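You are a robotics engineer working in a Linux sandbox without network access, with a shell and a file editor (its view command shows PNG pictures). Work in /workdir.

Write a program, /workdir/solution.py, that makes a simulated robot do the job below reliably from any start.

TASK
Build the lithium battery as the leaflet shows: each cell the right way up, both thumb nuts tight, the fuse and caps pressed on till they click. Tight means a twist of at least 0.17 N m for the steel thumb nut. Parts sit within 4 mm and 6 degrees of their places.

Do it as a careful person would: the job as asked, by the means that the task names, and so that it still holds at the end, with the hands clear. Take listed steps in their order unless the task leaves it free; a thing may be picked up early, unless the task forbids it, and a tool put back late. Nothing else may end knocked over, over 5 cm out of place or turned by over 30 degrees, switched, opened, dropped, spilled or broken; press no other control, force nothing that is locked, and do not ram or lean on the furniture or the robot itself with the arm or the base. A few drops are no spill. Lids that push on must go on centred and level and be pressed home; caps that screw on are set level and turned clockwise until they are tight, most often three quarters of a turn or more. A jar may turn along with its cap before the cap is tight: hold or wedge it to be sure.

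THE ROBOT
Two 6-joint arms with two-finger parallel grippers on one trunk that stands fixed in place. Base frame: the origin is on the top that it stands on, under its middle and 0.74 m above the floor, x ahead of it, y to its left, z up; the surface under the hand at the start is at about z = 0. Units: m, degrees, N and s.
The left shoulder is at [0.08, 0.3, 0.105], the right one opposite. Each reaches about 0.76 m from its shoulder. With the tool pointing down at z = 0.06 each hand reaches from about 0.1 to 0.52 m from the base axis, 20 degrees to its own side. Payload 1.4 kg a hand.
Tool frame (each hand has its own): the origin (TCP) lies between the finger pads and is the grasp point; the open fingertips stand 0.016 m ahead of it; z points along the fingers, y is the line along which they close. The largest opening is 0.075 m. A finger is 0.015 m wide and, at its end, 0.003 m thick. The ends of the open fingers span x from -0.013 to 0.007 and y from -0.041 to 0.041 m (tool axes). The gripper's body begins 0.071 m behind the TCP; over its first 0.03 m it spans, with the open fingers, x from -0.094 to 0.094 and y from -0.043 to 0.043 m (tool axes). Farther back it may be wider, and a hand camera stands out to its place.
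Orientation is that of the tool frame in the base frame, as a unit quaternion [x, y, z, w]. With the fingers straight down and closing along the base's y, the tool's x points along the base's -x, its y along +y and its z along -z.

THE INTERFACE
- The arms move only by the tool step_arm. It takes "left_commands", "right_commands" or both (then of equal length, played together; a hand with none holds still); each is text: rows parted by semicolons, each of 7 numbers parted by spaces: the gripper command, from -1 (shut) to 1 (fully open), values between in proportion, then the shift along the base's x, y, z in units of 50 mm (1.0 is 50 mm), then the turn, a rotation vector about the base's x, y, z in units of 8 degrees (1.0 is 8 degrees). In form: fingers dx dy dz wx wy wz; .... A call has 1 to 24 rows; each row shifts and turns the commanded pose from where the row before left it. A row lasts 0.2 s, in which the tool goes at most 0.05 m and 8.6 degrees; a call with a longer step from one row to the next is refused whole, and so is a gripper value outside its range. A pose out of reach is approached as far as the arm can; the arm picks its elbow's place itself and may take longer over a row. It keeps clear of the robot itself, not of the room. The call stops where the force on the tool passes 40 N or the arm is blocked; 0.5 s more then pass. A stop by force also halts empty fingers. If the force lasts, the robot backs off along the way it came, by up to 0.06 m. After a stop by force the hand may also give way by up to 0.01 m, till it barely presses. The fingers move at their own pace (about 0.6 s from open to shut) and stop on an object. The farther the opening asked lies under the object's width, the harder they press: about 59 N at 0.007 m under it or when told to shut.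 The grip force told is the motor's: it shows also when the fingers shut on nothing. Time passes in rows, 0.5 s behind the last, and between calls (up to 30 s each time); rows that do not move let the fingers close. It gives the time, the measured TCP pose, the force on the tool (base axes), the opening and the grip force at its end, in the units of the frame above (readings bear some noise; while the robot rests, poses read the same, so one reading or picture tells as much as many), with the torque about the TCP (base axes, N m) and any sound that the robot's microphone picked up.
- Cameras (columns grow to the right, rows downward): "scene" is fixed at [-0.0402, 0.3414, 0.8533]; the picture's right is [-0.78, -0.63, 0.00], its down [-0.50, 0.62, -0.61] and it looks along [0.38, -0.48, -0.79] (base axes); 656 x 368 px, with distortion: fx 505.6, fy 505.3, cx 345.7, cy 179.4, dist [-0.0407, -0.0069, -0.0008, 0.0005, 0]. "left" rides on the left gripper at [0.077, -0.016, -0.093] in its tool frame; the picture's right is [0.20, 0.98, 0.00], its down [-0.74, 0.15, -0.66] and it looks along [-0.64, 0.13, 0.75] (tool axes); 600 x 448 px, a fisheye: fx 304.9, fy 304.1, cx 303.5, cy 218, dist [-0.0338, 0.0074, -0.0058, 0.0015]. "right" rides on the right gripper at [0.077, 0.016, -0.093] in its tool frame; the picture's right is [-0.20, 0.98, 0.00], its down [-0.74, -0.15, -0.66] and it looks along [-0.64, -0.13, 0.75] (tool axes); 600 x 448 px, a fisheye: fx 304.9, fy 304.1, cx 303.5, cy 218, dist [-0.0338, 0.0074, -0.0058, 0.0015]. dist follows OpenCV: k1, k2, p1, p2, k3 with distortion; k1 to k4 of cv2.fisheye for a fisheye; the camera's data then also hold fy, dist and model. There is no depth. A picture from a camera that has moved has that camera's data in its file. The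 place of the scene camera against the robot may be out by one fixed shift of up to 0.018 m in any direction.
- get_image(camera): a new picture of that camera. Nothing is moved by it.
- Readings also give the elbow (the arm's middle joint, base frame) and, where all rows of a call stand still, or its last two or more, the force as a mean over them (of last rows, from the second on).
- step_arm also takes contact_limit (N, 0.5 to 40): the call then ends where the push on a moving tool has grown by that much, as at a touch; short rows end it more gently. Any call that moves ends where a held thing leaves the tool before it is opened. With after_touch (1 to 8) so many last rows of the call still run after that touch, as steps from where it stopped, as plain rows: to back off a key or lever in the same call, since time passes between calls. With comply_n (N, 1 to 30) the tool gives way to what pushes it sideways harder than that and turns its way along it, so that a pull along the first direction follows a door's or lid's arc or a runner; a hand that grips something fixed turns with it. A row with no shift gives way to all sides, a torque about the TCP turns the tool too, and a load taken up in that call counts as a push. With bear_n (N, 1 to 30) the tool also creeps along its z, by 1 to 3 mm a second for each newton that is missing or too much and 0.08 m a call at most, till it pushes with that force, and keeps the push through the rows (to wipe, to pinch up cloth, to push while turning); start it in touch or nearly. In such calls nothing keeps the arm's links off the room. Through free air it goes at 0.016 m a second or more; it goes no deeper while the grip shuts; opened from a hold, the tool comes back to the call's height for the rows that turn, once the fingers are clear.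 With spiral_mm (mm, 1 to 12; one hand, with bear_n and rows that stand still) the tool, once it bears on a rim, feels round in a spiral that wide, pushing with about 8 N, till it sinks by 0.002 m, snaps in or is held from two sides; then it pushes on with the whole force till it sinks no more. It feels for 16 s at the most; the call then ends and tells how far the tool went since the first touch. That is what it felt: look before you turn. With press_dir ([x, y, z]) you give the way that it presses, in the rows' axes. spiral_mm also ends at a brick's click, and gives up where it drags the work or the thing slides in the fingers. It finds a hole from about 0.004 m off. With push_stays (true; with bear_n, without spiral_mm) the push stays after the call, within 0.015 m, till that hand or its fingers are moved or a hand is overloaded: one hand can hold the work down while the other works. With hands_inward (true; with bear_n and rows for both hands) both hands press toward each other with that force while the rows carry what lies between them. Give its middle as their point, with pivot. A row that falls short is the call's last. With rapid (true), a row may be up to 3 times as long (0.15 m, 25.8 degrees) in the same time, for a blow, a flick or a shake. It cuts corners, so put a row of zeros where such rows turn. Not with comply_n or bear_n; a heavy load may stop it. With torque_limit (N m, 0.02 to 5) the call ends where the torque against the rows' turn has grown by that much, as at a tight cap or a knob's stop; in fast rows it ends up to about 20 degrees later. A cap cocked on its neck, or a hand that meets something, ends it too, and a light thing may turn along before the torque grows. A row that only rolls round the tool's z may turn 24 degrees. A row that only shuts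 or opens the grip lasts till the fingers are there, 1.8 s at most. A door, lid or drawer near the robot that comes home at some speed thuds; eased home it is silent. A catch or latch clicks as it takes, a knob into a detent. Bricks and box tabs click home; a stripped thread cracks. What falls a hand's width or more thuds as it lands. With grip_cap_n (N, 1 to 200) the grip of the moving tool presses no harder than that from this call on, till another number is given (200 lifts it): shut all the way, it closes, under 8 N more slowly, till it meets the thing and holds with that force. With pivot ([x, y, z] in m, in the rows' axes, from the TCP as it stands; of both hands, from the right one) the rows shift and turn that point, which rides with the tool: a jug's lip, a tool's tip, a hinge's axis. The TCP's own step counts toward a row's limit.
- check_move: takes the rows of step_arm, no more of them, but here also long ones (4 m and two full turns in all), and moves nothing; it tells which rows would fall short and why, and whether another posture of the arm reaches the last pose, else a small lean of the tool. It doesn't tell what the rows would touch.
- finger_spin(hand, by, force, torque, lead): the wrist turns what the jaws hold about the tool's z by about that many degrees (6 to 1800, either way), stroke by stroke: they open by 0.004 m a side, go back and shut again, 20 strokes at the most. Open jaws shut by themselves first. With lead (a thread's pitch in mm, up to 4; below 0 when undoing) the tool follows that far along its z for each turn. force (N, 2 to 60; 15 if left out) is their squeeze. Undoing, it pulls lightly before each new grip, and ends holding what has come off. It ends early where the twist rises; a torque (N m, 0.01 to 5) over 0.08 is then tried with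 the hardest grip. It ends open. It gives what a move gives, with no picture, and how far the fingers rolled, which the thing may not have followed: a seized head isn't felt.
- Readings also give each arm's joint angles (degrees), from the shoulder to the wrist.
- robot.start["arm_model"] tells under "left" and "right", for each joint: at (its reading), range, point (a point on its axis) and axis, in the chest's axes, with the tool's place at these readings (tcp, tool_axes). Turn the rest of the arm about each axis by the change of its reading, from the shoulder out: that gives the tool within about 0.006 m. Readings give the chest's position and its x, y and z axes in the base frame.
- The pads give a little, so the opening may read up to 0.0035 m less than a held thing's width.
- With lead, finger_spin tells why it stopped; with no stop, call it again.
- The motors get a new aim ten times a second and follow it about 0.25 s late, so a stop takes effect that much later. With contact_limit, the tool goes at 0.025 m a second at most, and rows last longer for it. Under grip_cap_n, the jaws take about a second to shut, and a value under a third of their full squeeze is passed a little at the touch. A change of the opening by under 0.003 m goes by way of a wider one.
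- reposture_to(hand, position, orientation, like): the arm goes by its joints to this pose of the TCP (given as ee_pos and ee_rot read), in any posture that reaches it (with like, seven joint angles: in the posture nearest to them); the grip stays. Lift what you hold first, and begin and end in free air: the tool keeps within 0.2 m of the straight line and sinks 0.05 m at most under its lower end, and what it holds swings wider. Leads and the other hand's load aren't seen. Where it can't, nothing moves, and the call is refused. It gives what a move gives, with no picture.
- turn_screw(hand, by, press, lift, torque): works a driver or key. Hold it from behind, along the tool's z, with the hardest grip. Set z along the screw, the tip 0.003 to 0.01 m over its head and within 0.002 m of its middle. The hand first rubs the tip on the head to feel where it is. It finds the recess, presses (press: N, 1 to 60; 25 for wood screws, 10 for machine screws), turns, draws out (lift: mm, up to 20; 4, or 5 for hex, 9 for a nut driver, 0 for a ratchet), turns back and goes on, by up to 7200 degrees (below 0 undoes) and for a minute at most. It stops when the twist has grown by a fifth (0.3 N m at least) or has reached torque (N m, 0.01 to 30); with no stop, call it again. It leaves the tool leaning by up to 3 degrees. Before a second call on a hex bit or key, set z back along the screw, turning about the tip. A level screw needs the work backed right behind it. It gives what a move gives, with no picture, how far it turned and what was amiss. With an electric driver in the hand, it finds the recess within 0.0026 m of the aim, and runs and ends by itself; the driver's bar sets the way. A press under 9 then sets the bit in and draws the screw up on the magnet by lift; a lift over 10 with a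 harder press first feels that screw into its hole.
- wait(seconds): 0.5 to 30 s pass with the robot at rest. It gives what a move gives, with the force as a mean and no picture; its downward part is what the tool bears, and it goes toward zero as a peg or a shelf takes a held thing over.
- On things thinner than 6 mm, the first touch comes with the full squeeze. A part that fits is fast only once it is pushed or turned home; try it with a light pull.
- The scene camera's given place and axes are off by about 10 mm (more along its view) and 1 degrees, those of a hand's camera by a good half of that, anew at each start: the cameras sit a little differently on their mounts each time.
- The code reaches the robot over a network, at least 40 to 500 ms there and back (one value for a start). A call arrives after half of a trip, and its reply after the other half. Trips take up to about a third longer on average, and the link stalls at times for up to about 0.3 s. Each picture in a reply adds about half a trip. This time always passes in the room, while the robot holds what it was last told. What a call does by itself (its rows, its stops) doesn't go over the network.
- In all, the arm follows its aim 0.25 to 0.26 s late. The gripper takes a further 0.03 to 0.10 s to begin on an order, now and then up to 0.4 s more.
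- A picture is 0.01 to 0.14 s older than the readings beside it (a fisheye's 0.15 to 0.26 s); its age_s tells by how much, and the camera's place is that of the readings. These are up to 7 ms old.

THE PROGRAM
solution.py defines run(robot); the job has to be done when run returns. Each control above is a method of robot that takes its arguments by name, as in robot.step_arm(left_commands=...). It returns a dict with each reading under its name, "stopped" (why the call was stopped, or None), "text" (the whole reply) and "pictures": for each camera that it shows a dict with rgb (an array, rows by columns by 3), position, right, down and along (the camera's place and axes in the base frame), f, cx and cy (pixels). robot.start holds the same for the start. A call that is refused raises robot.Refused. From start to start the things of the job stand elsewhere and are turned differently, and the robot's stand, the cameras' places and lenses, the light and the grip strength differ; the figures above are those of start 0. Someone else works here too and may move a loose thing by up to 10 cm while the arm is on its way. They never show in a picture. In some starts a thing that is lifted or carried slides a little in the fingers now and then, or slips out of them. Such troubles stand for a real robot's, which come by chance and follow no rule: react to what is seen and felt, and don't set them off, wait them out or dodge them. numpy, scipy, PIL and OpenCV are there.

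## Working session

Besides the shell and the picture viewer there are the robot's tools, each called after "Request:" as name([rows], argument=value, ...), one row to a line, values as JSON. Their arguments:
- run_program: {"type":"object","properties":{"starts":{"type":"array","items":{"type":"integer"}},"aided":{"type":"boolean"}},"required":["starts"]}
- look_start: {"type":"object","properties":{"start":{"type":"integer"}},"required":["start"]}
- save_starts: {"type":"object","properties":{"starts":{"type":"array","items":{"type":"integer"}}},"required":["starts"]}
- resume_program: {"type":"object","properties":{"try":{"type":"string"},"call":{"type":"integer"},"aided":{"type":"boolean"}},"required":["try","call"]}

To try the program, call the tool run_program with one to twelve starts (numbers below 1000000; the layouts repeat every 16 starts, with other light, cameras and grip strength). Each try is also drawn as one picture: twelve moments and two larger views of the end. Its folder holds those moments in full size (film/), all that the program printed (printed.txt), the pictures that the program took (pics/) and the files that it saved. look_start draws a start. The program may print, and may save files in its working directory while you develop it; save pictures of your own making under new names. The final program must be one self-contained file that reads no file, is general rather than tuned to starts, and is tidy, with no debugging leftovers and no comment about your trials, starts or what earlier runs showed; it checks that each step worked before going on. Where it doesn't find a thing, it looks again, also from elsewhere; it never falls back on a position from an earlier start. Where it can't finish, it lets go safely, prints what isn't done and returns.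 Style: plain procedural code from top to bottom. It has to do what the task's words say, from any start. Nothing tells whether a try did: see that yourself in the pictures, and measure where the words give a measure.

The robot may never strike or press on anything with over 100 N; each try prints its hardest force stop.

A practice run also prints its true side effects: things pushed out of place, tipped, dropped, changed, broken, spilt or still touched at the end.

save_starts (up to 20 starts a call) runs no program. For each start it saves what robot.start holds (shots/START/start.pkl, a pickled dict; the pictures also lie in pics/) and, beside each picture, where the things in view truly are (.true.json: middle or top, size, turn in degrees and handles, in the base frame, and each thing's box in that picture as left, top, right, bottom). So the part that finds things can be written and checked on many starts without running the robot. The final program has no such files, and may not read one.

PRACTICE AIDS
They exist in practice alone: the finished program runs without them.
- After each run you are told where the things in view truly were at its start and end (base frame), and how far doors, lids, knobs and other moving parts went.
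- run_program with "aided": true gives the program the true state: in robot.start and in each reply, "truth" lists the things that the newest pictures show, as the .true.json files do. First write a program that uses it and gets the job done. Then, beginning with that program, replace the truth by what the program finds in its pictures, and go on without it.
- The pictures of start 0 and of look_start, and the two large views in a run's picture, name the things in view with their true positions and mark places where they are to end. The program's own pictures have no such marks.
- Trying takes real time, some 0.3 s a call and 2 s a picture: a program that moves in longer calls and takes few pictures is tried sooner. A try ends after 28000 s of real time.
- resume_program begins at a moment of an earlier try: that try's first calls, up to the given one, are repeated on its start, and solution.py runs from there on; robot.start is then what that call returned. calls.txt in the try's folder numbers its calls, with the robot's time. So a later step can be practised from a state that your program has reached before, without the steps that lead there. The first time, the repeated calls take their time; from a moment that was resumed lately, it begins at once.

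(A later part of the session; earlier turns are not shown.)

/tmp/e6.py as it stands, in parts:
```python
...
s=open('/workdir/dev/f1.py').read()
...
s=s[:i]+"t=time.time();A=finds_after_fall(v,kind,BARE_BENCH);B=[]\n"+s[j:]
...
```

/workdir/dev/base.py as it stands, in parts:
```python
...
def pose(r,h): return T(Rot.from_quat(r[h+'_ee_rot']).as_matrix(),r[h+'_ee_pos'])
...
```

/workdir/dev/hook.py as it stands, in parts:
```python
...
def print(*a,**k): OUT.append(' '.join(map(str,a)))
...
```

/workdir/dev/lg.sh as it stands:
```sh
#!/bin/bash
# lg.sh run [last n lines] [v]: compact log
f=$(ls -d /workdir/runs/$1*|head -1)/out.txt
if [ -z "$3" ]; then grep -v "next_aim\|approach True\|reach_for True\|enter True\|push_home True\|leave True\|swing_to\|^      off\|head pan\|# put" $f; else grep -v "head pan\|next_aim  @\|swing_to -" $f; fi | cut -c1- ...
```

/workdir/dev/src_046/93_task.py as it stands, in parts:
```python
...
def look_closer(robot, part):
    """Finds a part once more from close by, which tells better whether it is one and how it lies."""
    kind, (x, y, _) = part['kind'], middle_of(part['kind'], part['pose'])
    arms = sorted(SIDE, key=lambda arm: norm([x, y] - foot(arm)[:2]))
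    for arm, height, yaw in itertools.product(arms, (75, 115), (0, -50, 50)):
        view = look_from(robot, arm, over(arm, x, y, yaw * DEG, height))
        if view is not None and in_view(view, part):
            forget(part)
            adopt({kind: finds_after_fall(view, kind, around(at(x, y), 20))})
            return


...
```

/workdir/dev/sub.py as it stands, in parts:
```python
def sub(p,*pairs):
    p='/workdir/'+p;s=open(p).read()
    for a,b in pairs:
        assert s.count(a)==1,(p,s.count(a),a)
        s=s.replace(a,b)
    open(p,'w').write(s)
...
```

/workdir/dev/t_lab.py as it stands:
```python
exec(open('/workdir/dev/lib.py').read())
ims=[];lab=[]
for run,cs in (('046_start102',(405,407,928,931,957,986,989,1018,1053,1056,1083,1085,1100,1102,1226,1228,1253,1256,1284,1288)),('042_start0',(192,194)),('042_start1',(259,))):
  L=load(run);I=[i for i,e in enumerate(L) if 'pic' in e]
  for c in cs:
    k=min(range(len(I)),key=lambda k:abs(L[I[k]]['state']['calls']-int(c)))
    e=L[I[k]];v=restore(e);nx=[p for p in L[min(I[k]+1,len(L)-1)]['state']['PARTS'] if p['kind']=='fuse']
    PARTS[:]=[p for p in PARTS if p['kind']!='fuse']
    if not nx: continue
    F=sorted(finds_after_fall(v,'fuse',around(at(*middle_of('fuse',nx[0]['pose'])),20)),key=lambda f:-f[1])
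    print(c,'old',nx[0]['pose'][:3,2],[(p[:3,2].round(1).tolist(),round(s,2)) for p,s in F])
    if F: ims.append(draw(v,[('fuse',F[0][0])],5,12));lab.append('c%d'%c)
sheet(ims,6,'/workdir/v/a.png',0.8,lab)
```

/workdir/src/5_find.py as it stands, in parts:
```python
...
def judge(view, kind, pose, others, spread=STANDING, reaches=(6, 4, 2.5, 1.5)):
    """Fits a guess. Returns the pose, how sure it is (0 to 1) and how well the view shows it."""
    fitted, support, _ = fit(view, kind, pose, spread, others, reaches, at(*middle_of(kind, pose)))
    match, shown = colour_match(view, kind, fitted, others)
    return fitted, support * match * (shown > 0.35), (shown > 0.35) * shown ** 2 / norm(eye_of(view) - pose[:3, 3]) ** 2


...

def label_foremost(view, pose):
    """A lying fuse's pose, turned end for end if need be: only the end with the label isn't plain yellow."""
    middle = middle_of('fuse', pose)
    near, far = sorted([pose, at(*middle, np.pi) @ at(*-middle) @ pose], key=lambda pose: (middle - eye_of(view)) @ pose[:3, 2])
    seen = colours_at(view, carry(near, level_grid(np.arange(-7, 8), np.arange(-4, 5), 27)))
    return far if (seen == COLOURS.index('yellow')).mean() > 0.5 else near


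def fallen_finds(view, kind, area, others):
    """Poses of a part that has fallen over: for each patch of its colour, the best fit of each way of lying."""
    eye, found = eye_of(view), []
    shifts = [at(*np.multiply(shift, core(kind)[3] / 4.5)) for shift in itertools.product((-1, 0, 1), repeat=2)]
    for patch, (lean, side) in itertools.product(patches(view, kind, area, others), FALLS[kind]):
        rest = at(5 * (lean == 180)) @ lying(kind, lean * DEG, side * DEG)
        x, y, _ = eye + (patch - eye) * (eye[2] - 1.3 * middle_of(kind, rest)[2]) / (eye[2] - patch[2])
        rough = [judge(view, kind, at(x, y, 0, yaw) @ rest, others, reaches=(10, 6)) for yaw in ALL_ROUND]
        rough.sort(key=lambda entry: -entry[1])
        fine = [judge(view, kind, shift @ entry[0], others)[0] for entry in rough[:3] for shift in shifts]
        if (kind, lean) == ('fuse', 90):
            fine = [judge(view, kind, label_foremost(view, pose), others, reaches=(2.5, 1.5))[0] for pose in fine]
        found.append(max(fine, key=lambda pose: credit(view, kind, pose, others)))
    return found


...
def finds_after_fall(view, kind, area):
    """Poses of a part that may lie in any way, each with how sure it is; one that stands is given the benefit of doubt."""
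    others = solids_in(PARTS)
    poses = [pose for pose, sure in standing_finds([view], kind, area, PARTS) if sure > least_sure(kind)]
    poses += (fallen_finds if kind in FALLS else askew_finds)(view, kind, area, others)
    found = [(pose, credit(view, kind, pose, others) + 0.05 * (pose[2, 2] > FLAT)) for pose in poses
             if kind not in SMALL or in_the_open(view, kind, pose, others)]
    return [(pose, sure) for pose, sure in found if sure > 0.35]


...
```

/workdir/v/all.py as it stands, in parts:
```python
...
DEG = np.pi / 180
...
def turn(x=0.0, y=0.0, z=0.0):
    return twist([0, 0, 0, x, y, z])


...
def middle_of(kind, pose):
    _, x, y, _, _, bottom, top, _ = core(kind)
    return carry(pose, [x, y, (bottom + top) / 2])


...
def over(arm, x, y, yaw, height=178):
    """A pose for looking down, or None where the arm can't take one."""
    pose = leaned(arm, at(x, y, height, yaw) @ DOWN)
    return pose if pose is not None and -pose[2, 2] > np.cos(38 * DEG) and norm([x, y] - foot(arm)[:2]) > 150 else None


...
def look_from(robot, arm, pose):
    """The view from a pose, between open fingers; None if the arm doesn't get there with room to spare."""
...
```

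View /workdir/v/a.png

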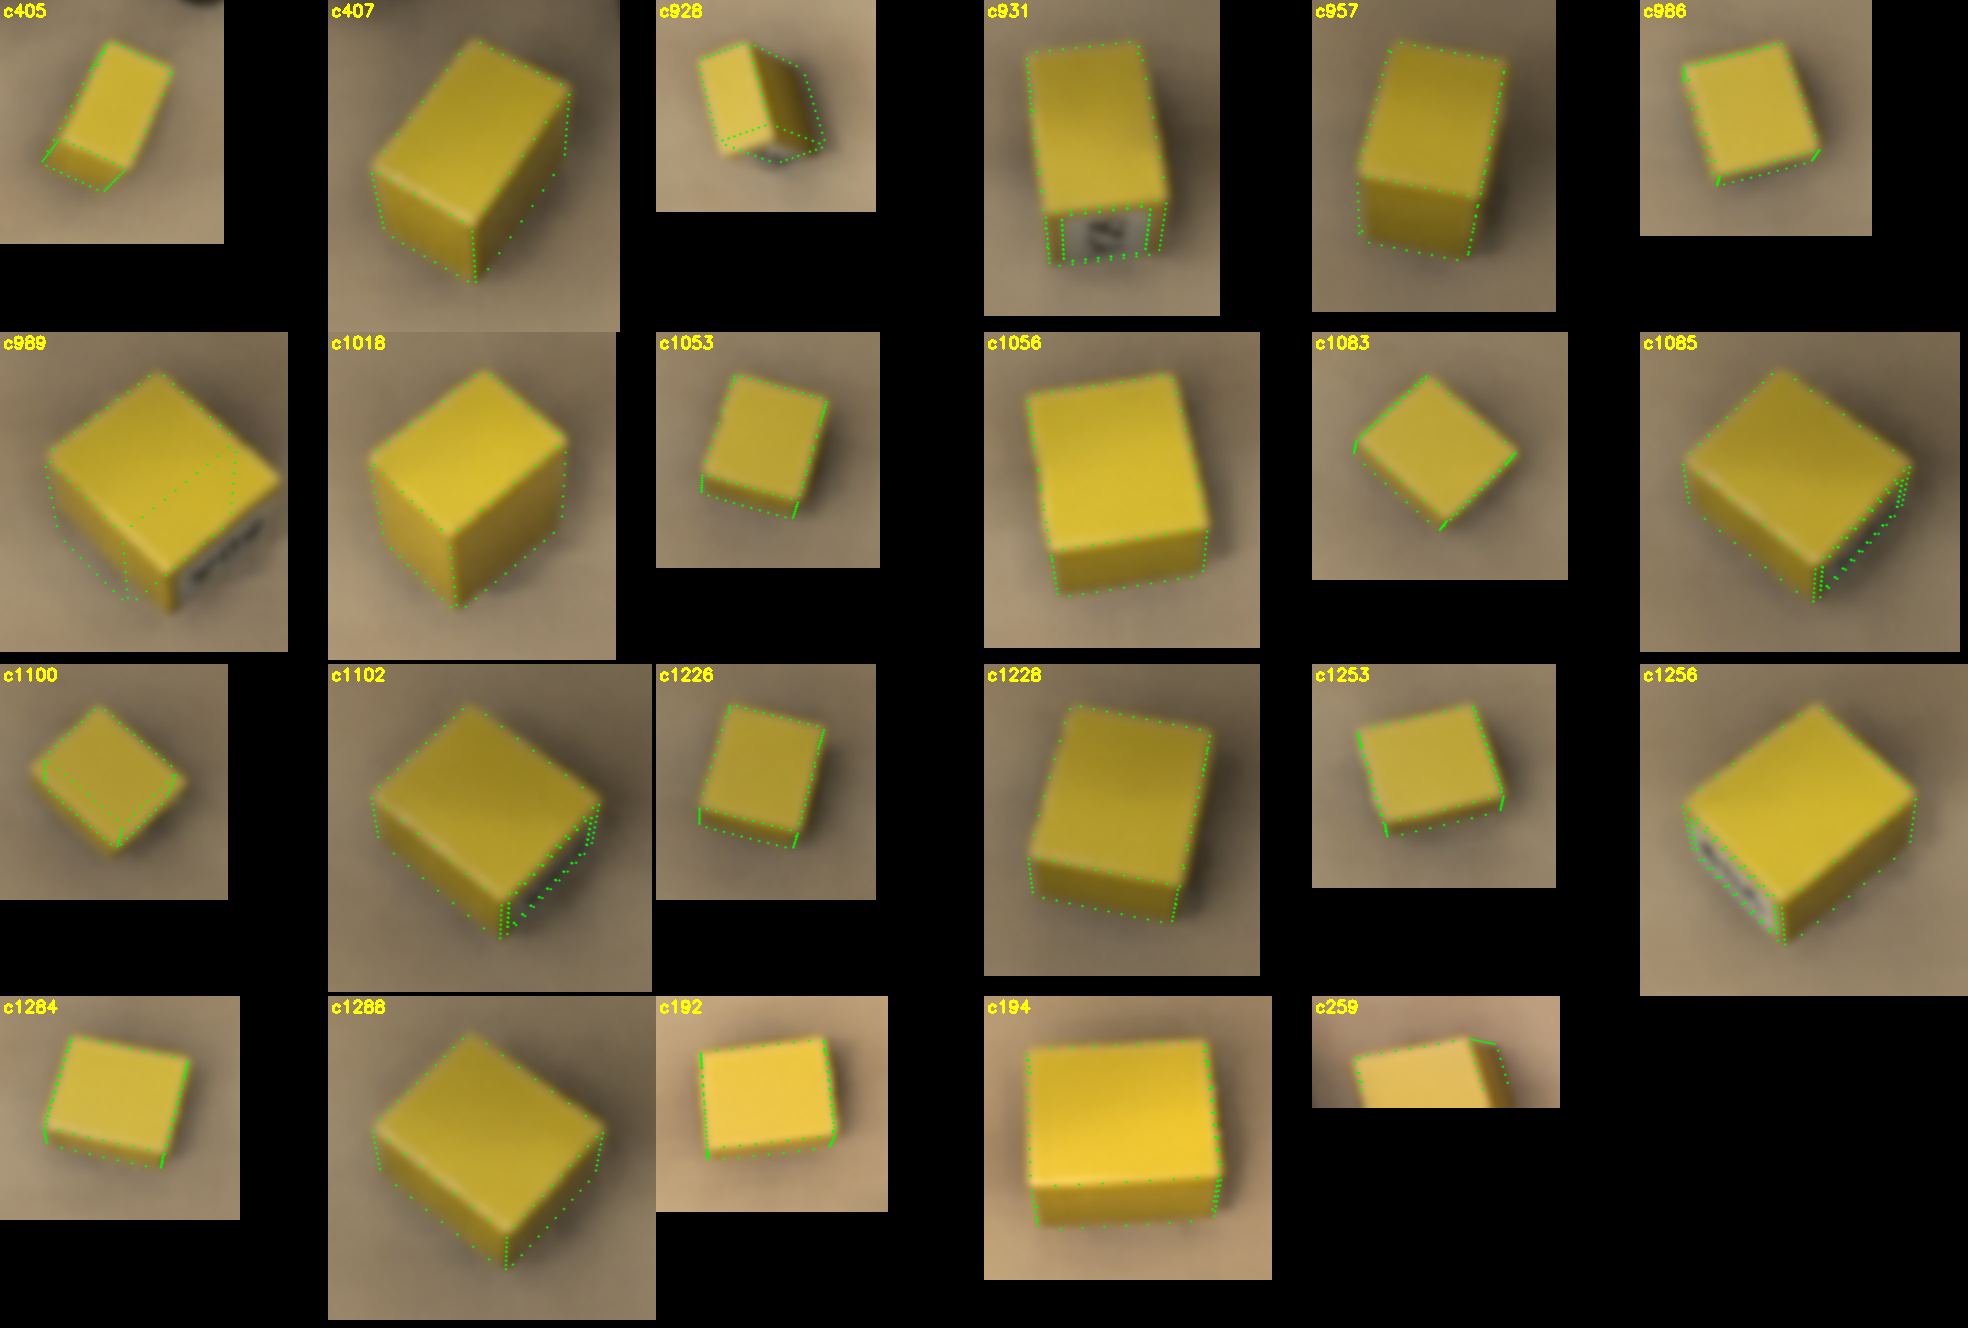

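```bash
cd /workdir; export OMP_NUM_THREADS=1; python3 - <<'E'
exec(open('dev/sub.py').read())
sub('src/5_find.py',
('''        if (kind, lean) == ('fuse', 90):
            fine = [judge(view, kind, label_foremost(view, pose), others, reaches=(2.5, 1.5))[0] for pose in fine]
''',''),
('''def label_foremost(view, pose):
    """A lying fuse's pose, turned end for end if need be: only the end with the label isn't plain yellow."""
    middle = middle_of('fuse', pose)
''','''def right_way_round(view, kind, pose):
    """The pose, turned end for end where a lying fuse needs that: only its end with the label isn't plain yellow."""
    if kind != 'fuse' or abs(pose[2, 2]) > 0.5:
        return pose
    middle = middle_of(kind, pose)
'''),
('''    return [(pose, sure) for pose, sure in found if sure > 0.35]''','''    return [(right_way_round(view, kind, pose), sure) for pose, sure in found if sure > 0.35]'''))
sub('src/93_task.py',
('''    for arm, height, yaw in itertools.product(arms, (75, 115), (0, -50, 50)):
        view = look_from(robot, arm, over(arm, x, y, yaw * DEG, height))
''','''    onto_an_end = sorted(np.array([0, -50, 50]) * DEG, key=lambda yaw: -abs(turn(z=yaw)[:2, 0] @ part['pose'][:2, 2]).round(1))
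    for arm, height, yaw in itertools.product(arms, (75, 115), onto_an_end):
        view = look_from(robot, arm, over(arm, x, y, yaw, height))
'''))
E
python3 dev/t_lab.py | sed -e 's/np.float64//g' | cut -c1-110; W=200 dev/lg.sh 046_start109 3000 v | sed -n '/begin fuse/,$p' | head -150
```

```text
405 old [ 0.69 -0.73  0.01] [([0.7, -0.7, 0.0], (0.88)), ([-0.0, -0.0, -1.0], (0.71)), ([0.7, -0.7, 0.0], (0.6
407 old [ 0.71 -0.7   0.01] [([0.7, -0.7, 0.0], (0.84)), ([0.0, -0.0, -1.0], (0.57)), ([0.7, -0.7, 0.0], (0.5)
928 old [0.95 0.3  0.  ] [([-1.0, -0.3, 0.0], (0.67)), ([0.0, -0.0, -1.0], (0.51)), ([-1.0, -0.2, -0.0], (0.43
931 old [ 0.94  0.33 -0.  ] [([-0.9, -0.3, -0.0], (0.67)), ([0.0, -0.0, -1.0], (0.58)), ([-0.9, -0.3, 0.0], (0
957 old [-0.    0.02 -1.  ] [([-0.0, 0.0, -1.0], (0.88)), ([1.0, 0.0, -0.0], (0.65)), ([1.0, 0.0, -0.0], (0.44
986 old [0.86 0.51 0.01] [([0.9, 0.5, 0.0], (0.79)), ([-0.9, -0.5, -0.0], (0.55)), ([0.0, -0.0, -1.0], (0.53))
989 old [0.86 0.51 0.01] [([-0.9, -0.5, 0.0], (0.69)), ([0.0, 0.0, -1.0], (0.53)), ([-0.9, -0.4, 0.0], (0.39))
1018 old [-0.   -0.01 -1.  ] [([-0.0, -0.0, -1.0], (0.89)), ([0.5, -0.8, -0.0], (0.48)), ([0.4, -0.9, -0.0], (
1053 old [ 1.   -0.02 -0.  ] [([1.0, -0.0, -0.0], (0.87)), ([-0.0, -0.0, -1.0], (0.67)), ([1.0, -0.0, 0.0], (0
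1056 old [ 1.   -0.03  0.  ] [([1.0, -0.0, 0.0], (0.89)), ([-0.0, -0.0, -1.0], (0.51)), ([1.0, -0.0, -0.0], (0
1083 old [0.49 0.87 0.02] [([0.5, 0.9, 0.0], (0.72)), ([0.5, 0.9, 0.0], (0.69)), ([0.0, 0.0, -1.0], (0.63))]
1085 old [0.49 0.87 0.01] [([-0.5, -0.9, 0.0], (0.81)), ([-0.5, -0.9, 0.0], (0.51)), ([-0.0, 0.0, -1.0], (0.49
1100 old [ 0.01 -0.01 -1.  ] [([0.0, -0.0, -1.0], (0.7)), ([0.5, 0.9, 0.0], (0.69)), ([0.5, 0.9, 0.0], (0.62))
1102 old [0.5  0.87 0.01] [([-0.5, -0.9, 0.0], (0.77)), ([-0.0, 0.0, -1.0], (0.49)), ([-0.5, -0.9, 0.0], (0.45
1226 old [ 1. -0. -0.] [([1.0, -0.0, -0.0], (0.89)), ([-0.0, -0.0, -1.0], (0.75)), ([1.0, -0.0, -0.0], (0.58))
1228 old [ 1.   -0.01  0.  ] [([1.0, -0.0, 0.0], (0.85)), ([0.0, 0.0, -1.0], (0.6)), ([1.0, -0.0, -0.0], (0.51
1253 old [ 0.52 -0.85  0.01] [([0.5, -0.9, 0.0], (0.75)), ([0.5, -0.9, 0.0], (0.67)), ([0.0, -0.0, -1.0], (0.5
1256 old [ 0.51 -0.86  0.  ] [([-0.5, 0.9, 0.0], (0.78)), ([-0.0, -0.0, -1.0], (0.57)), ([-0.5, 0.9, 0.0], (0.
1284 old [0.48 0.88 0.01] [([0.5, 0.9, 0.0], (0.77)), ([0.5, 0.9, 0.0], (0.62)), ([0.0, 0.0, -1.0], (0.51))]
1288 old [ 0.49  0.87 -0.  ] [([0.5, 0.9, -0.0], (0.87)), ([-0.0, 0.0, -1.0], (0.54)), ([0.5, 0.9, 0.0], (0.51
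192 old [-0.17 -0.99 -0.  ] [([-0.2, -1.0, -0.0], (0.62)), ([0.0, 0.0, -1.0], (0.54)), ([-0.2, -1.0, 0.0], (0.
194 old [-0.14 -0.99 -0.01] [([-0.1, -1.0, -0.0], (0.72)), ([-0.0, 0.0, -1.0], (0.53)), ([-0.1, -1.0, -0.0], (
259 old [-1.   -0.02 -0.01] [([-1.0, -0.0, -0.0], (0.85)), ([-0.0, -0.0, -1.0], (0.82)), ([-1.0, -0.0, 0.0], (
# begin fuse call 788 pic 242 t 2230 cpu 216
  reach_for True @801
  pick True fuse right c1.57 tilt-24 w21.0 [ 0.2  0.   0.2  0.   0.2 -0.2] @804
# put fuse call 804 pic 246 t 2269 cpu 217
      off [ 1.3  1.5 44.5  0.5 -0.2  0.8] F [0.6 1.5 0.3] @806
  gauge True [10.8  0.2 28.5] @810
      off [ 1.2  0.7 17.5 -0.   0.3 -0.1] F [-0.1  0.  -0.2] @812
  approach True @812
      off [ 1.7  0.1  9.6  0.3 -0.4  0.4] F [ 1.   0.6 -0.3] @815
      off [ 0.5 -0.5  9.  -0.  -0.1 -0.1] F [2.3 1.2 1. ] @817
      off [ 0.3  0.6  8.8  0.1  0.  -0.1] F [ 0.6  0.8 -0.6] @819
      off [ 1.   1.2  8.8  0.2 -0.   0. ] F [1.7 0.6 0.2] @821
      off [ 1.1  0.4  7.8 -0.5 -0.5  0.2] F [0.3 0.3 9. ] @823
    height_over 7.9 [ 1.1  0.4  7.8 -0.5 -0.5  0.2] @823
    next_aim [-0.5  0. ] @823
      off [-0.2  2.2  8.6 -0.2 -0.   0.3] F [-1.8 -1.  -0.8] @825
      off [0.1 2.5 9.2 0.3 0.1 0.3] F [ 0.5  0.1 -1. ] @827
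      off [ 1.4  0.8  9.   0.2 -0.2  0. ] F [-0.9  0.   0.1] @829
      off [-0.4  0.2  9.2 -0.   0.2  0.1] F [-1.3 -0.8 -0.2] @831
      off [ 0.5 -0.8  7.8 -0.4 -0.5 -0.1] F [-0.9 -0.2 10.9] @833
    height_over 7.9 [ 0.5 -0.8  7.8 -0.4 -0.5 -0.1] @833
    next_aim [-1.   0.5] @833
      off [-1.7  1.7  8.3  0.1  0.  -0.1] F [-0.9 -1.  -1.3] @835
      off [-1.   0.3 10.  -0.   0.  -0.1] F [-0.3  0.2  0.5] @837
      off [ 0.9  0.3  7.8 -0.2 -0.3  0.1] F [-0.3  0.  10.6] @839
    height_over 7.9 [ 0.9  0.3  7.8 -0.2 -0.3  0.1] @839
    next_aim [-1.  0.] @839
      off [-0.4  2.   8.2  0.3  0.   0. ] F [-1.   0.2 -0.2] @841
      off [-0.4  1.9  8.6  0.3  0.1 -0.1] F [-0.2 -0.3 -1.3] @843
      off [-0.4  1.   8.9  0.1  0.  -0. ] F [-1.9 -1.  -1.3] @845
      off [ 0.8 -0.   9.2 -0.  -0.3  0.1] F [-0.6  0.7 -0.6] @847
      off [ 0.1 -1.   7.8 -0.3 -0.5 -0. ] F [-1.  -0.4 10.5] @849
    height_over 7.9 [ 0.1 -1.   7.8 -0.3 -0.5 -0. ] @849
    next_aim [-1.   0.5] @849
      off [-0.7  0.1  8.3 -0.3 -0.1  0.1] F [ 0.1 -0.6 -1.1] @851
      off [-1.9  2.6  9.1  0.4  0.4 -0.2] F [-0.2  0.1  0. ] @853
      off [-0.2  2.   9.3  0.3 -0.1 -0.1] F [ 0.6 -0.4 -0.5] @855
      off [ 0.4  0.2  9.8 -0.2 -0.1 -0.1] F [0.3 0.6 0.6] @857
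      off [ 0.4  0.1  7.8 -0.5 -0.3  0.2] F [-0.5  0.5 11.3] @859
    height_over 7.9 [ 0.4  0.1  7.8 -0.5 -0.3  0.2] @859
    next_aim [-1.5  0.5] @859
      off [-0.5  2.5  8.3  0.2 -0.1  0.4] F [ 0.6 -0.4 -0.5] @861
      off [-1.7  1.8  8.6  0.1  0.1 -0.4] F [ 0.5 -0.1  0.2] @863
      off [-0.8  1.6  9.   0.1 -0.   0.1] F [-1.4 -0.8 -1.9] @865
      off [-0.7  0.8  9.4 -0.  -0.   0.1] F [-0.3  0.3 -0.2] @867
      off [ 0.2 -0.2  7.8 -0.6 -0.4  0.1] F [-0.2 -0.4 10.6] @869
    height_over 7.9 [ 0.2 -0.2  7.8 -0.6 -0.4  0.1] @869
    next_aim [-1.5  0.5] @869
      off [-0.1  0.6  8.8 -0.2 -0.3  0.2] F [-0.2  0.  -1. ] @871
      off [-1.9  2.3  9.1  0.4  0.3 -0.2] F [-0.4 -1.1 -0.6] @873
      off [-0.8  1.   9.5  0.2  0.  -0. ] F [-0.7  0.8 -0.2] @875
      off [-0.4  0.1  9.4 -0.1  0.  -0.1] F [ 0.3 -0.1  0.2] @877
      off [-0.1  0.1  7.7 -0.8 -0.5  0. ] F [-0.2 -0.7 11.8] @879
    height_over 7.9 [-0.1  0.1  7.7 -0.8 -0.5  0. ] @879
  enter False @879
      off [-0.4  1.1 41.5  0.1  0.2 -0. ] F [ 0.3 -0.8 -0.1] @884
  gauge True [11.   0.2 28.5] @888
      off [-2.8  2.6 15.2  0.7  0.1 -0. ] F [-1.  -1.4 -1.4] @890
  approach True @890
      off [ 0.5  0.3  7.9 -0.2  0.2 -0.2] F [0.7 0.4 1. ] @893
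      off [ 1.1  1.3  8.   0.1  0.1 -0. ] F [-0.3 -1.4 -0.1] @895
      off [ 0.9  1.6  8.   0.2 -0.   0.1] F [ 0.1 -0.3 -0.8] @897
      off [0.3 1.4 9.7 0.1 0.1 0.2] F [ 0.  -1.  -1.6] @899
      off [ 0.9  0.6  7.7  0.1 -0.3 -0. ] F [ 0.1  0.6 10. ] @901
    height_over 7.8 [ 0.9  0.6  7.7  0.1 -0.3 -0. ] @901
    next_aim [-0.5 -0.5] @901
      off [-0.7  1.4  9.5  0.3 -0.  -0.2] F [-0.1  0.3 -1.5] @903
      off [-0.1 -0.2  9.5  0.   0.  -0. ] F [ 0.  -0.1  0.4] @905
      off [ 1.  -1.3  7.6 -0.5 -0.3  0.1] F [-0.7 -0.1 11. ] @907
    height_over 7.7 [ 1.  -1.3  7.6 -0.5 -0.3  0.1] @907
    next_aim [-0.5  0. ] @907
      off [ 0.5  0.2  8.  -0.1 -0.1  0.2] F [ 0.1 -1.3  0. ] @909
      off [-0.5  1.6  8.5  0.3  0.2 -0.2] F [-0.5  0.4 -0.3] @911
      off [-0.6  0.9  8.8  0.2  0.3  0. ] F [-0.8 -0.3 -0.9] @913
      off [0.7 0.3 9.  0.1 0.  0.2] F [ 0.6 -0.7 -0.4] @915
      off [ 1.7  0.3  7.8 -0.3 -0.7  0. ] F [ 0.4 -1.  11.2] @917
    height_over 8.0 [ 1.7  0.3  7.8 -0.3 -0.7  0. ] @917
    next_aim [-0.5  0. ] @917
      off [-0.1  2.4  8.8 -0.  -0.2  0. ] F [-1.  -0.2 -1.9] @919
      off [0.7 1.1 9.3 0.3 0.1 0.1] F [ 0.7 -0.6 -0.6] @921
      off [ 0.6 -1.2  9.7 -0.1 -0.  -0.1] F [0.  1.2 0.1] @923
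      off [ 1.1 -0.4  9.4 -0.  -0.2  0. ] F [ 0.8  0.5 -0.3] @925
      off [ 0.2  0.7  7.6 -0.5 -0.2 -0.1] F [ 0.1  0.  11.3] @927
    height_over 7.7 [ 0.2  0.7  7.6 -0.5 -0.2 -0.1] @927
    next_aim [-1.  -0.5] @927
      off [-0.9  2.8  8.7  0.2 -0.1  0.2] F [-1.1  0.3  0.8] @929
      off [-1.6  1.   8.5  0.2  0.2 -0. ] F [-0.1 -0.2 -0.3] @931
      off [-0.9  0.8  9.   0.2  0.  -0.1] F [-1.6 -0.5 -1.6] @933
      off [ 0.5 -0.8  9.9 -0.1 -0.3  0. ] F [-0.6 -0.6 -0.9] @935
      off [ 0.5 -1.9  7.7 -0.5 -0.2  0.1] F [ 0.1 -0.3 11.5] @937
    height_over 7.8 [ 0.5 -1.9  7.7 -0.5 -0.2  0.1] @937
    next_aim [-1.  -0.5] @937
      off [-0.9 -0.2  8.4 -0.2  0.1  0. ] F [-0.5 -0.1 -1.1] @939
      off [-0.6  0.7  9.1  0.2  0.1  0.1] F [-0.7 -0.5 -0.2] @941
      off [ 0.5 -0.6  9.6 -0.  -0.1  0.1] F [-0.2 -0.3 -0.8] @943
      off [ 0.3 -0.2  9.2  0.1 -0.2 -0. ] F [ 0.4 -0.1  0. ] @945
      off [-0.3 -0.7  7.6 -0.4 -0.3 -0.1] F [-0.7  0.1 10.4] @947
    height_over 7.7 [-0.3 -0.7  7.6 -0.4 -0.3 -0.1] @947
    next_aim [-1.5  0.5] @947
      off [-1.4  1.   8.2 -0.1 -0.1 -0.2] F [ 0.1 -0.5 -0.3] @949
      off [-2.4  2.8  8.5  0.5  0.3 -0.1] F [ 0.2  0.2 -1.9] @951
      off [-1.6  1.9  8.8  0.2  0.3 -0. ] F [-0.2 -0.3  0.1] @953
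      off [ 0.1  0.3  9.5 -0.1 -0.1  0.1] F [-0.2 -0.4 -1. ] @955
      off [ 0.2  0.9  7.7 -0.3 -0.5 -0. ] F [-0.3  0.8  9.8] @957
    height_over 7.8 [ 0.2  0.9  7.7 -0.3 -0.5 -0. ] @957
  enter False @957
      off [-0.6  1.2 42.7 -0.  -0.1 -0.3] F [-0.8 -1.4 -0.5] @962
  gauge True [11.1  0.2 28.6] @966
      off [ 0.7  0.8 17.6  0.7 -0.1  0.1] F [1.2 1.6 1.2] @968
  approach True @968
      off [ 0.8 -1.   9.  -0.5 -0.   0. ] F [0.7 1.3 0.1] @971
      off [ 0.1  0.7  8.7 -0.1  0.1  0.1] F [-0.3 -0.3 -1. ] @973
      off [0.  2.6 8.3 0.3 0.1 0.1] F [-1.3 -0.6 -1. ] @975
      off [ 1.4  1.   9.4  0.1 -0.   0.3] F [-1.2  0.4 -0.5] @977
      off [ 0.9 -0.4  7.4 -0.4 -0.2 -0.1] F [-0.5  1.   9.3] @979
    height_over 7.5 [ 0.9 -0.4  7.4 -0.4 -0.2 -0.1] @979
    next_aim [-0.5  0.5] @979
      off [ 0.3  0.5  8.1 -0.2 -0.1  0. ] F [-0.4 -0.6 -0.8] @981
      off [-1.3  3.2  8.7  0.5  0.3  0.1] F [-0.1 -1.6 -0.3] @983
      off [ 0.8 -0.1 10.2 -0.1 -0.1 -0. ] F [1.  0.8 0.9] @985
      off [ 0.7 -0.  10.1 -0.1 -0.1 -0. ] F [0.4 1.7 0.1] @987
      off [ 0.5 -0.1  7.4 -0.6 -0.4  0. ] F [-1.1 -0.6 11.1] @989
    height_over 7.5 [ 0.5 -0.1  7.4 -0.6 -0.4  0. ] @989
    next_aim [-1.   0.5] @989
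      off [-0.8  1.9  7.8 -0.1 -0.1  0. ] F [ 0.5 -1.4 -0.5] @991
      off [-1.   3.   8.3  0.6  0.1  0.1] F [-1.  -0.2  0.1] @993
      off [-0.9  1.7  8.7  0.3  0.1  0. ] F [-1.5 -0.7 -2.5] @995
      off [-0.3  0.2  9.6 -0.1  0.1  0. ] F [-0.6  0.1 -1. ] @997
      off [ 0.6  0.2  7.4 -0.4 -0.4 -0.2] F [-0.5  0.8 10.2] @999
    height_over 7.6 [ 0.6  0.2  7.4 -0.4 -0.4 -0.2] @999
    next_aim [-1.5  0. ] @999
      off [ 0.6  1.   8.2 -0.  -0.3 -0.1] F [-0.4 -0.1 -0.2] @1001
      off [-1.4  0.7  9.7  0.1  0.1 -0.1] F [-1.   0.1 -1.7] @1003
      off [-0.5  0.5  7.5 -0.1 -0.   0.1] F [-0.2  0.5 11.3] @1005
    height_over 7.5 [-0.5  0.5  7.5 -0.1 -0.   0.1] @1005
    next_aim [-1.  -1.5] @1005
      off [-0.5  0.9  8.2  0.3 -0.   0.1] F [-1.8 -1.1 -1.9] @1007
      off [-0.2 -0.4  9.1  0.3  0.1  0.2] F [-0.5  0.1 -0.4] @1009
      off [-0.  -2.7  9.4 -0.2  0.2 -0.2] F [ 0.9  0.4 -0.3] @1011
      off [ 1.1 -1.7  9.4  0.1 -0.2 -0. ] F [-0.8  0.5 -1.5] @1013
      off [-0.5 -1.   7.5 -0.3 -0.5  0.1] F [-1.   0.1 10.7] @1015
    height_over 7.6 [-0.5 -1.   7.5 -0.3 -0.5  0.1] @1015
    next_aim [0.5 2. ] @1015
      off [-0.6  2.8  7.9 -0.1 -0.1 -0.1] F [-0.2 -1.  -0.7] @1017
      off [-0.3  4.5  8.6  0.4  0.1 -0.1] F [-0.9  0.6  0.2] @1019
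      off [ 1.4  2.9  9.5  0.1  0.2 -0. ] F [ 0.9  0.5 -1. ] @1021
      off [ 2.6  2.4  9.7  0.  -0.1  0.2] F [ 0.1 -0.8 -0.4] @1023
      off [ 0.8  1.9  7.4 -0.4 -0.3 -0.1] F [ 0.7 -0.5 11.2] @1025
    height_over 7.5 [ 0.8  1.9  7.4 -0.4 -0.3 -0.1] @1025
    next_aim [-2.  0.] @1025
```

```bash
cd /workdir; export OMP_NUM_THREADS=1; W=150 dev/lg.sh 046_start109 3000 v | sed -n '/begin fuse/,/begin red cap/p' | grep -v -E "^      off|next_aim" | sed -n '28,200p'; R=046 CROP=200,400,110,280 python3 dev/multi.py 4 0.75 109:801,804,810,812,823,849,1025,1025
```

```text
    height_over 7.5 [ 0.5 -0.1  7.4 -0.6 -0.4  0. ] @989
    height_over 7.6 [ 0.6  0.2  7.4 -0.4 -0.4 -0.2] @999
    height_over 7.5 [-0.5  0.5  7.5 -0.1 -0.   0.1] @1005
    height_over 7.6 [-0.5 -1.   7.5 -0.3 -0.5  0.1] @1015
    height_over 7.5 [ 0.8  1.9  7.4 -0.4 -0.3 -0.1] @1025
    height_over 7.5 [-0.5  1.   7.4 -0.3 -0.3  0.1] @1035
  enter False @1035
  gauge True [11.2  0.2 28.3] @1044
  approach True @1046
    height_over 7.7 [ 0.7 -0.6  7.6 -0.5 -0.2 -0. ] @1057
    height_over 7.7 [ 0.5  0.3  7.6 -0.4 -0.4  0.1] @1067
    height_over 7.7 [ 0.2 -1.3  7.6 -0.7 -0.4 -0. ] @1075
    height_over 7.7 [ 0.5  0.9  7.6 -0.4 -0.2  0.1] @1081
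    height_over 7.8 [-0.4 -0.5  7.6 -0.6 -0.5 -0.1] @1089
    height_over 7.7 [-0.4  0.6  7.6 -0.6 -0.3  0.3] @1099
    height_over 7.9 [-1.6  0.3  7.9 -0.5  0.1  0.2] @1109
  enter False @1109
  set_down True @1122
  free_hand None @1123
  search True @1125
  reach_for False @1137
  pick False fuse right c1.30 tilt-24 w34.5  @1137
  free_hand None @1138
  search True @1140
  STOP@1152 stopped in row 3 (right hand): the force on the tool passed its limit at 41 N (the readings are from after the stop); the commanded pose i
  reach_for False @1152
  pick False fuse right c1.51 tilt-16 w33.5  @1152
  free_hand None @1153
  search True @1155
  reach_for False @1167
  pick False fuse right c1.39 tilt-16 w33.8  @1167
  free_hand None @1168
  search True @1170
  reach_for True @1178
  pick True fuse right c1.65 tilt-32 w21.1 [-0.2  0.1 -0.7 -0.  -0.1 -0.1] @1181
# put fuse call 1181 pic 412 t 3594 cpu 247
  gauge True [13.7  0.4 25.7] @1187
  approach True @1189
    height_over 8.0 [-0.5 -0.5  7.9  0.3  0.3  0. ] @1200
    height_over 8.0 [-0.7  0.6  7.9  0.2  0.3  0.1] @1208
    height_over 7.9 [-0.  -0.3  7.9  0.2  0.2  0.4] @1218
    height_over 8.0 [-0.2  1.5  7.9  0.4  0.5  0.1] @1228
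    height_over 8.0 [-0.2  0.8  7.8  0.6  0.3 -0. ] @1236
    height_over 7.9 [-0.2 -0.6  7.9  0.1  0.1  0.2] @1246
    height_over 8.0 [0.4 0.5 7.9 0.4 0.6 0.1] @1256
  enter False @1256
  gauge True [12.5  0.1 26.6] @1265
  approach True @1267
    height_over 7.7 [-0.9  0.7  7.6  0.6 -0.   0.1] @1272
    height_over 3.9 [-0.2 -3.1  3.8 -0.8  0.2  0.2] @1282
  enter True @1282
  TEXT@1283 heard: snap
    height_over 0.2 [-0.2 -3.4  0.1 -0.4  0.3 -0.1] @1285
  push_home True @1285
  leave True @1289
# begin red cap call 1289 pic 461 t 3923 cpu 255
```

View /workdir/v/a.png

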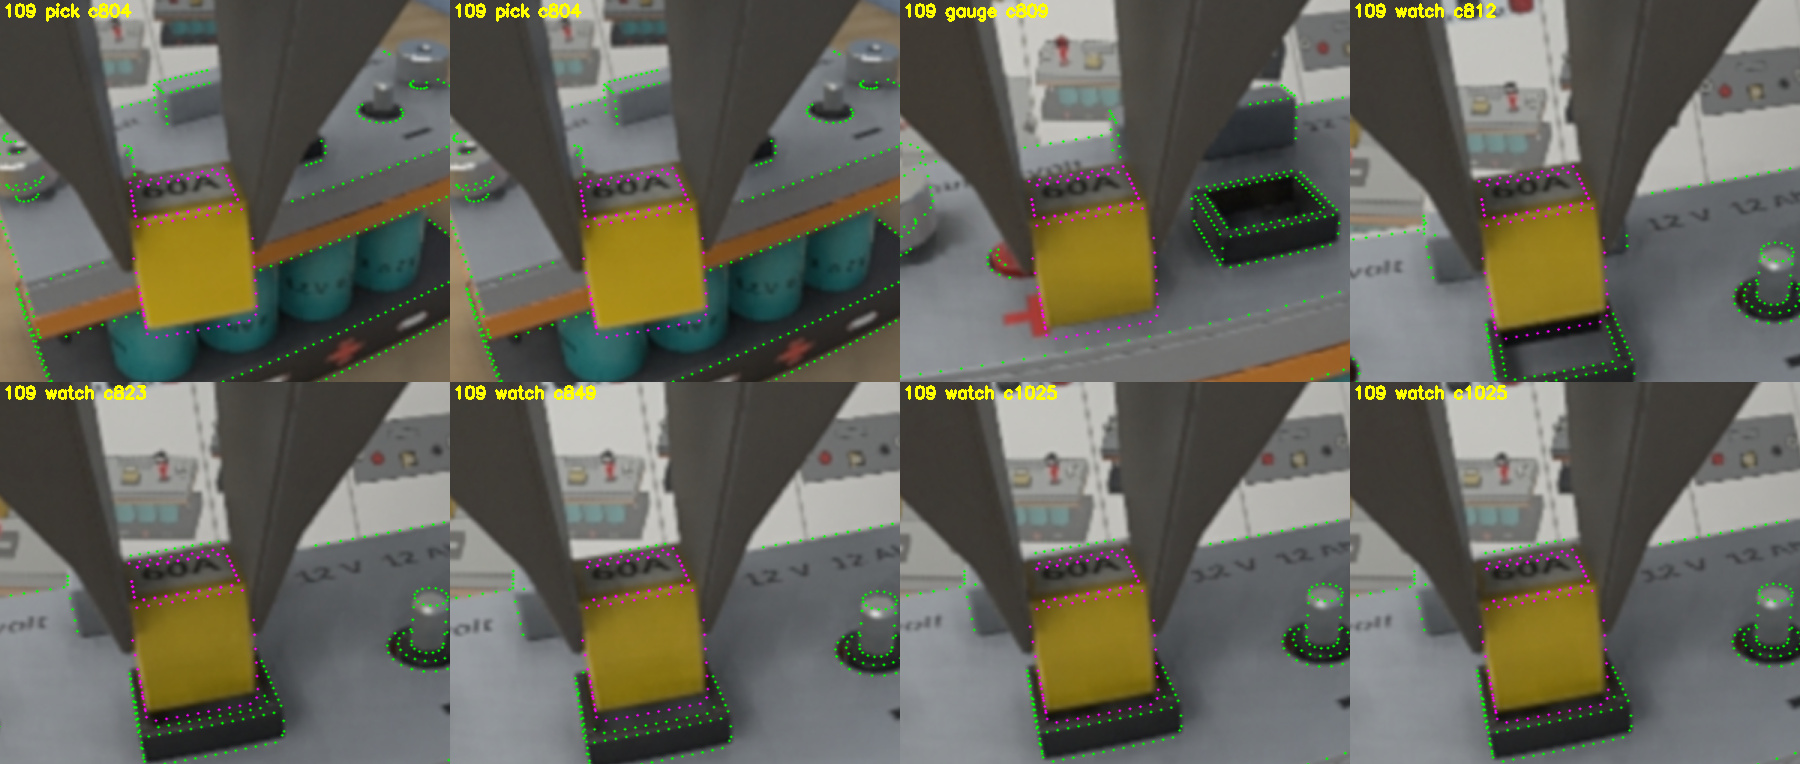

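```bash
cd /workdir; export OMP_NUM_THREADS=1; cat dev/ga.py; cat > dev/fs.py <<'E'
import re,glob,sys
for kind in sys.argv[2:]:
  for f in sorted(glob.glob('/workdir/runs/%s_start*/out.txt'%sys.argv[1]),key=lambda s:int(s.split('start')[1].split('/')[0])):
    t=open(f).read()
    for m in re.finditer(r'pick True %s (\w+) c\S+ tilt(\S+) w(\S+).*?\n# put %s(.*?)(?=\n  pick |\n# begin|\n# fasten|\n# end)'%(kind,kind),t,re.S):
        b=m.group(4)
        if len(m.group(0))-len(b)>400: continue
        H=re.findall(r'height_over (\S+) \[(.*?)\]',b)
        print(f.split('start')[1][:3],kind,m.group(1),'tilt',m.group(2),'w',m.group(3),'touches',len(H),'last',H and H[-1],'ok' if 'push_home True' in b else 'FAIL')
E
python3 dev/fs.py '04[56]' fuse
```

```text
exec(open('/workdir/dev/lib.py').read())
import re
for d in sorted(glob.glob('/workdir/runs/%s_start*'%sys.argv[1])):
    L=pickle.load(open(d+'/log.pkl','rb'));row=[]
    for i,e in enumerate(L):
        if e['tag']=='gauge':
            v=restore(e);arm=e['arm'];p=ARMS[arm]['held'];top=top_of_stack();tool=v['tool'];b=p['in hand']
            nx=next((x for x in L[i+1:] if x['state']['ARMS'][arm]['held'] is not None),None)
            a=nx['state']['ARMS'][arm]['held']['in hand']
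            roof=top['pose'][2,3]+SHAPES[top['kind']][0][6]
            pts=obstacles(p);hi=pts[pts[:,2]>roof+2]
            n=0
            for x in L[i+1:]:
                if x['tag']!='watch': break
                n+=1
            row.append('%s %+.1f c%.0f n%d'%(p['kind'].replace(' ','')[:6],(tool[:3,:3]@(a-b)[:3,3])[2],distance(hand_solids(tool,p['width'])+solids_of(p['kind'],tool@b),hi),n))
    print(d[-3:],' | '.join(row))
90/ fuse right tilt -16 w 21.0 touches 2 last ('0.0', ' 0.5  0.6  0.  -0.   0.1 -0. ') ok
91/ fuse right tilt 10 w 15.8 touches 2 last ('-0.2', ' 0.2 -0.3 -0.3  0.3 -0.1  0.2') ok
94/ fuse right tilt -16 w 21.2 touches 2 last ('-0.0', '-0.2 -0.7 -0.1 -0.2  0.4 -0.2') ok
95/ fuse right tilt -0 w 16.0 touches 2 last ('0.4', '-0.9 -0.   0.4 -0.3 -0.1  0. ') ok
97/ fuse right tilt -8 w 20.9 touches 3 last ('0.0', ' 0.   1.3 -0.1  0.4  0.2 -0.1') ok
99/ fuse right tilt -24 w 20.9 touches 5 last ('0.0', '-0.5 -1.3  0.  -0.1  0.   0.1') ok
103 fuse right tilt -0 w 16.0 touches 3 last ('-0.1', '-0.2 -0.3 -0.2 -0.2 -0.4 -0.2') ok
106 fuse right tilt -16 w 21.2 touches 3 last ('0.1', ' 0.3  0.9  0.  -0.1 -0.3 -0.5') ok
107 fuse right tilt 10 w 16.1 touches 2 last ('0.6', '-0.9  0.6  0.6  0.2  0.1 -0.1') ok
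109 fuse right tilt -24 w 21.0 touches 28 last ('7.9', '-1.6  0.3  7.9 -0.5  0.1  0.2') FAIL
109 fuse right tilt -32 w 21.1 touches 10 last ('0.2', '-0.2 -3.4  0.1 -0.4  0.3 -0.1') ok
110 fuse right tilt -16 w 21.0 touches 2 last ('0.1', '-0.2 -0.9  0.  -0.3  0.1 -0.2') ok
111 fuse right tilt -0 w 15.8 touches 4 last ('0.9', '-1.5  0.2  0.8 -0.3  0.6  0.1') ok
112 fuse right tilt -24 w 21.0 touches 2 last ('0.1', '-0.3 -1.   0.  -0.2  0.3 -0.4') ok
113 fuse right tilt -8 w 20.9 touches 3 last ('0.0', '-0.3  1.3  0.   0.1  0.2 -0.2') ok
```

```bash
cd /workdir; export OMP_NUM_THREADS=1; cat src/6_motion.py
```

```text
# ---------------------------------------------------------------- moving an arm
# Friction lets each joint trail its command by a play, to the side it last came from (its heading).
# A joint that is to turn back is therefore first commanded across its play.

PLAY = np.array([0.18, 0.45, 0.4, 0.3, 0.3, 0.28]) * DEG
AT_REST = 0.15 * DEG
SWING = np.array([0.35, 0.55, 0.5, 0.5, 0.5, 0.45]) * DEG
STIFFNESS = np.array([80, 80, 80, 10, 10, 10]) * 1000.0
TREMBLE = (1, -1, 1, -0.8, 0.6, -0.4, 0)
HEARD = []


def listen(reply):
    HEARD.extend(line for line in reply['text'].splitlines() if line.startswith('heard'))
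    return reply


def note(reply):
    """Takes in the readings of a reply and its sounds."""
    listen(reply)
    for arm, state in ARMS.items():
        given = at(*np.multiply(reply[arm + '_ee_pos'], 1000))
        given[:3, :3] = Rotation.from_quat(reply[arm + '_ee_rot']).as_matrix()
        state.update(joints=inverse(arm, given), opening=1000 * reply[arm + '_gripper_width'])
    return reply


def tool_of(arm):
    return tool_at(arm, ARMS[arm]['joints'])


def send(robot, arm, aims, touching=False, **options):
    """Commands the joints through a list of aims, with the fingers as they are told to be.

    In free air the last command is reckoned from the readings; in touch it is remembered.
    """
    state = ARMS[arm]
    poses = [forward(arm, joints) for joints in [state['aim'], *aims]]
    rows = []
    for before, after in zip(poses, poses[1:]):
        step = np.concatenate([(after - before)[:3, 3] / 50, untwist(after @ inv(before))[3:] / (8 * DEG)])
        count = int(max(norm(step[:3]) / 0.9, norm(step[3:]))) + 1
        rows += [' '.join(f'{value:.5f}' for value in [2 * state['told opening'] / OPEN - 1, *step / count])] * count
    for first in range(0, len(rows), 24):
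        reply = note(robot.step_arm(**{arm + '_commands': ';'.join(rows[first:first + 24])}, **options))
        if reply['stopped']:
            state['heading'], touching = np.zeros(6), False
            break
    state['aim'] = aims[-1] if touching else state['joints'] + PLAY * state['heading']
    return reply


def follow(robot, arm, path, **options):
    """Moves through a list of joint readings in one go."""
    state = ARMS[arm]
    last, aims = state['joints'], []
    for joints in path:
        moves = np.abs(joints - last) > AT_REST
        state['heading'] = np.where(moves, np.sign(joints - last), state['heading'])
        last = np.where(moves, joints, last)
        aims.append(joints + PLAY * state['heading'])
    return send(robot, arm, aims, **options)


def quiet_swing(arm, joints):
    """Directions in which all joints can swing together while the fingertips move least."""
    tip = forward(arm, joints) @ at(z=20)
    shifts = np.array([(forward(arm, joints + swing) @ at(z=20) - tip)[:3, 3] for swing in np.diag(SWING)])
    signs = np.array(list(itertools.product((1,), *[(1, -1)] * 5)))
    return signs[norm(signs @ shifts, axis=1).argmin()]


def nudge(robot, arm, goal, push=0, **options):
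    """Makes a small move exactly: a dying tremble of all joints keeps them from sticking short of it."""
    state = ARMS[arm]
    joints = joints_for(arm, goal)
    if state['heading'].any() or state['swing'] is None:
        state['swing'] = SWING * quiet_swing(arm, joints)
    state['heading'] = np.zeros(6)
    return send(robot, arm, [joints + push + share * state['swing'] for share in TREMBLE], **options)


def push_for(arm, point, force, torque=(0, 0, 0)):
    """How far beyond their places the soft joints are commanded to bear on a point with this force and torque."""
    joints = ARMS[arm]['joints']
    tool = tool_at(arm, joints)
    moves = [tool_at(arm, joints + 1e-4 * unit) @ inv(tool) for unit in np.eye(6)]
    return np.array([(carry(move, point) - point) @ force + untwist(move)[3:] @ torque for move in moves]) / 1e-4 / STIFFNESS


def work_down(robot, arm, start, end, point, force, radius=0.0):
    """Lowers a held part with trembling joints and a growing push, circling so that it finds an opening close by.

    Where the arm is stiff it pushes harder, so that the part can follow the push for some millimetres.
    """
    swing = SWING * quiet_swing(arm, joints_for(arm, end))
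    push, aims = push_for(arm, point, [0, 0, -force]), []
    give = push @ (push * STIFFNESS) / force
    push *= np.clip(7 / give, 1, 2.2)
    for index, tremble in enumerate([1, -1] * 10 + [0.8, -0.6, 0.4, 0]):
        size = radius * np.clip(min((index - 3) / 6, (21 - index) / 4), 0, 1)
        circle = at(*point) @ at(size * np.cos(0.9 * index), size * np.sin(0.9 * index), 0, size * np.sin(1.5 * index) / 200) @ at(*-point)
        pose = circle @ start @ twist(untwist(inv(start) @ end) * min(1, index / 6))
        aims.append(joints_for(arm, pose) + push * min(1, index / 19) ** 2 + tremble * swing)
    ARMS[arm]['heading'] = np.zeros(6)
    return send(robot, arm, aims, touching=True)


def miss(pose, goal):
    """How far a pose is from its goal in mm; height and turn count less."""
    turned = untwist(inv(goal) @ pose)[3:]
    return norm(np.concatenate([(pose - goal)[:3, 3] * [1, 1, 0.5], 0.5 * turned / DEG]))


def settle(robot, arm, goal, tolerance=0.8):
    """Nudges the tool onto a pose close by. Returns whether it got there."""
    for _ in range(6):
        if miss(tool_of(arm), goal) < tolerance:
            return True
        nudge(robot, arm, goal)
    return miss(tool_of(arm), goal) < tolerance


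def straight(start, goal, step=15):
    """Poses on the straight way from one pose to another, without the first."""
    change = untwist(inv(start) @ goal)
    count = int(max(norm(change[:3]) / step, norm(change[3:]) / (5 * DEG))) + 1
    return [start @ twist(change * (index + 1) / count) for index in range(count)]


def slide(robot, arm, goal, step=15, **options):
    return follow(robot, arm, [joints_for(arm, pose) for pose in straight(tool_of(arm), goal, step)], **options)


def set_fingers(robot, arm, opening, **options):
    ARMS[arm]['told opening'] = opening
    return send(robot, arm, [ARMS[arm]['aim']] * 3, touching=True, **options)
```

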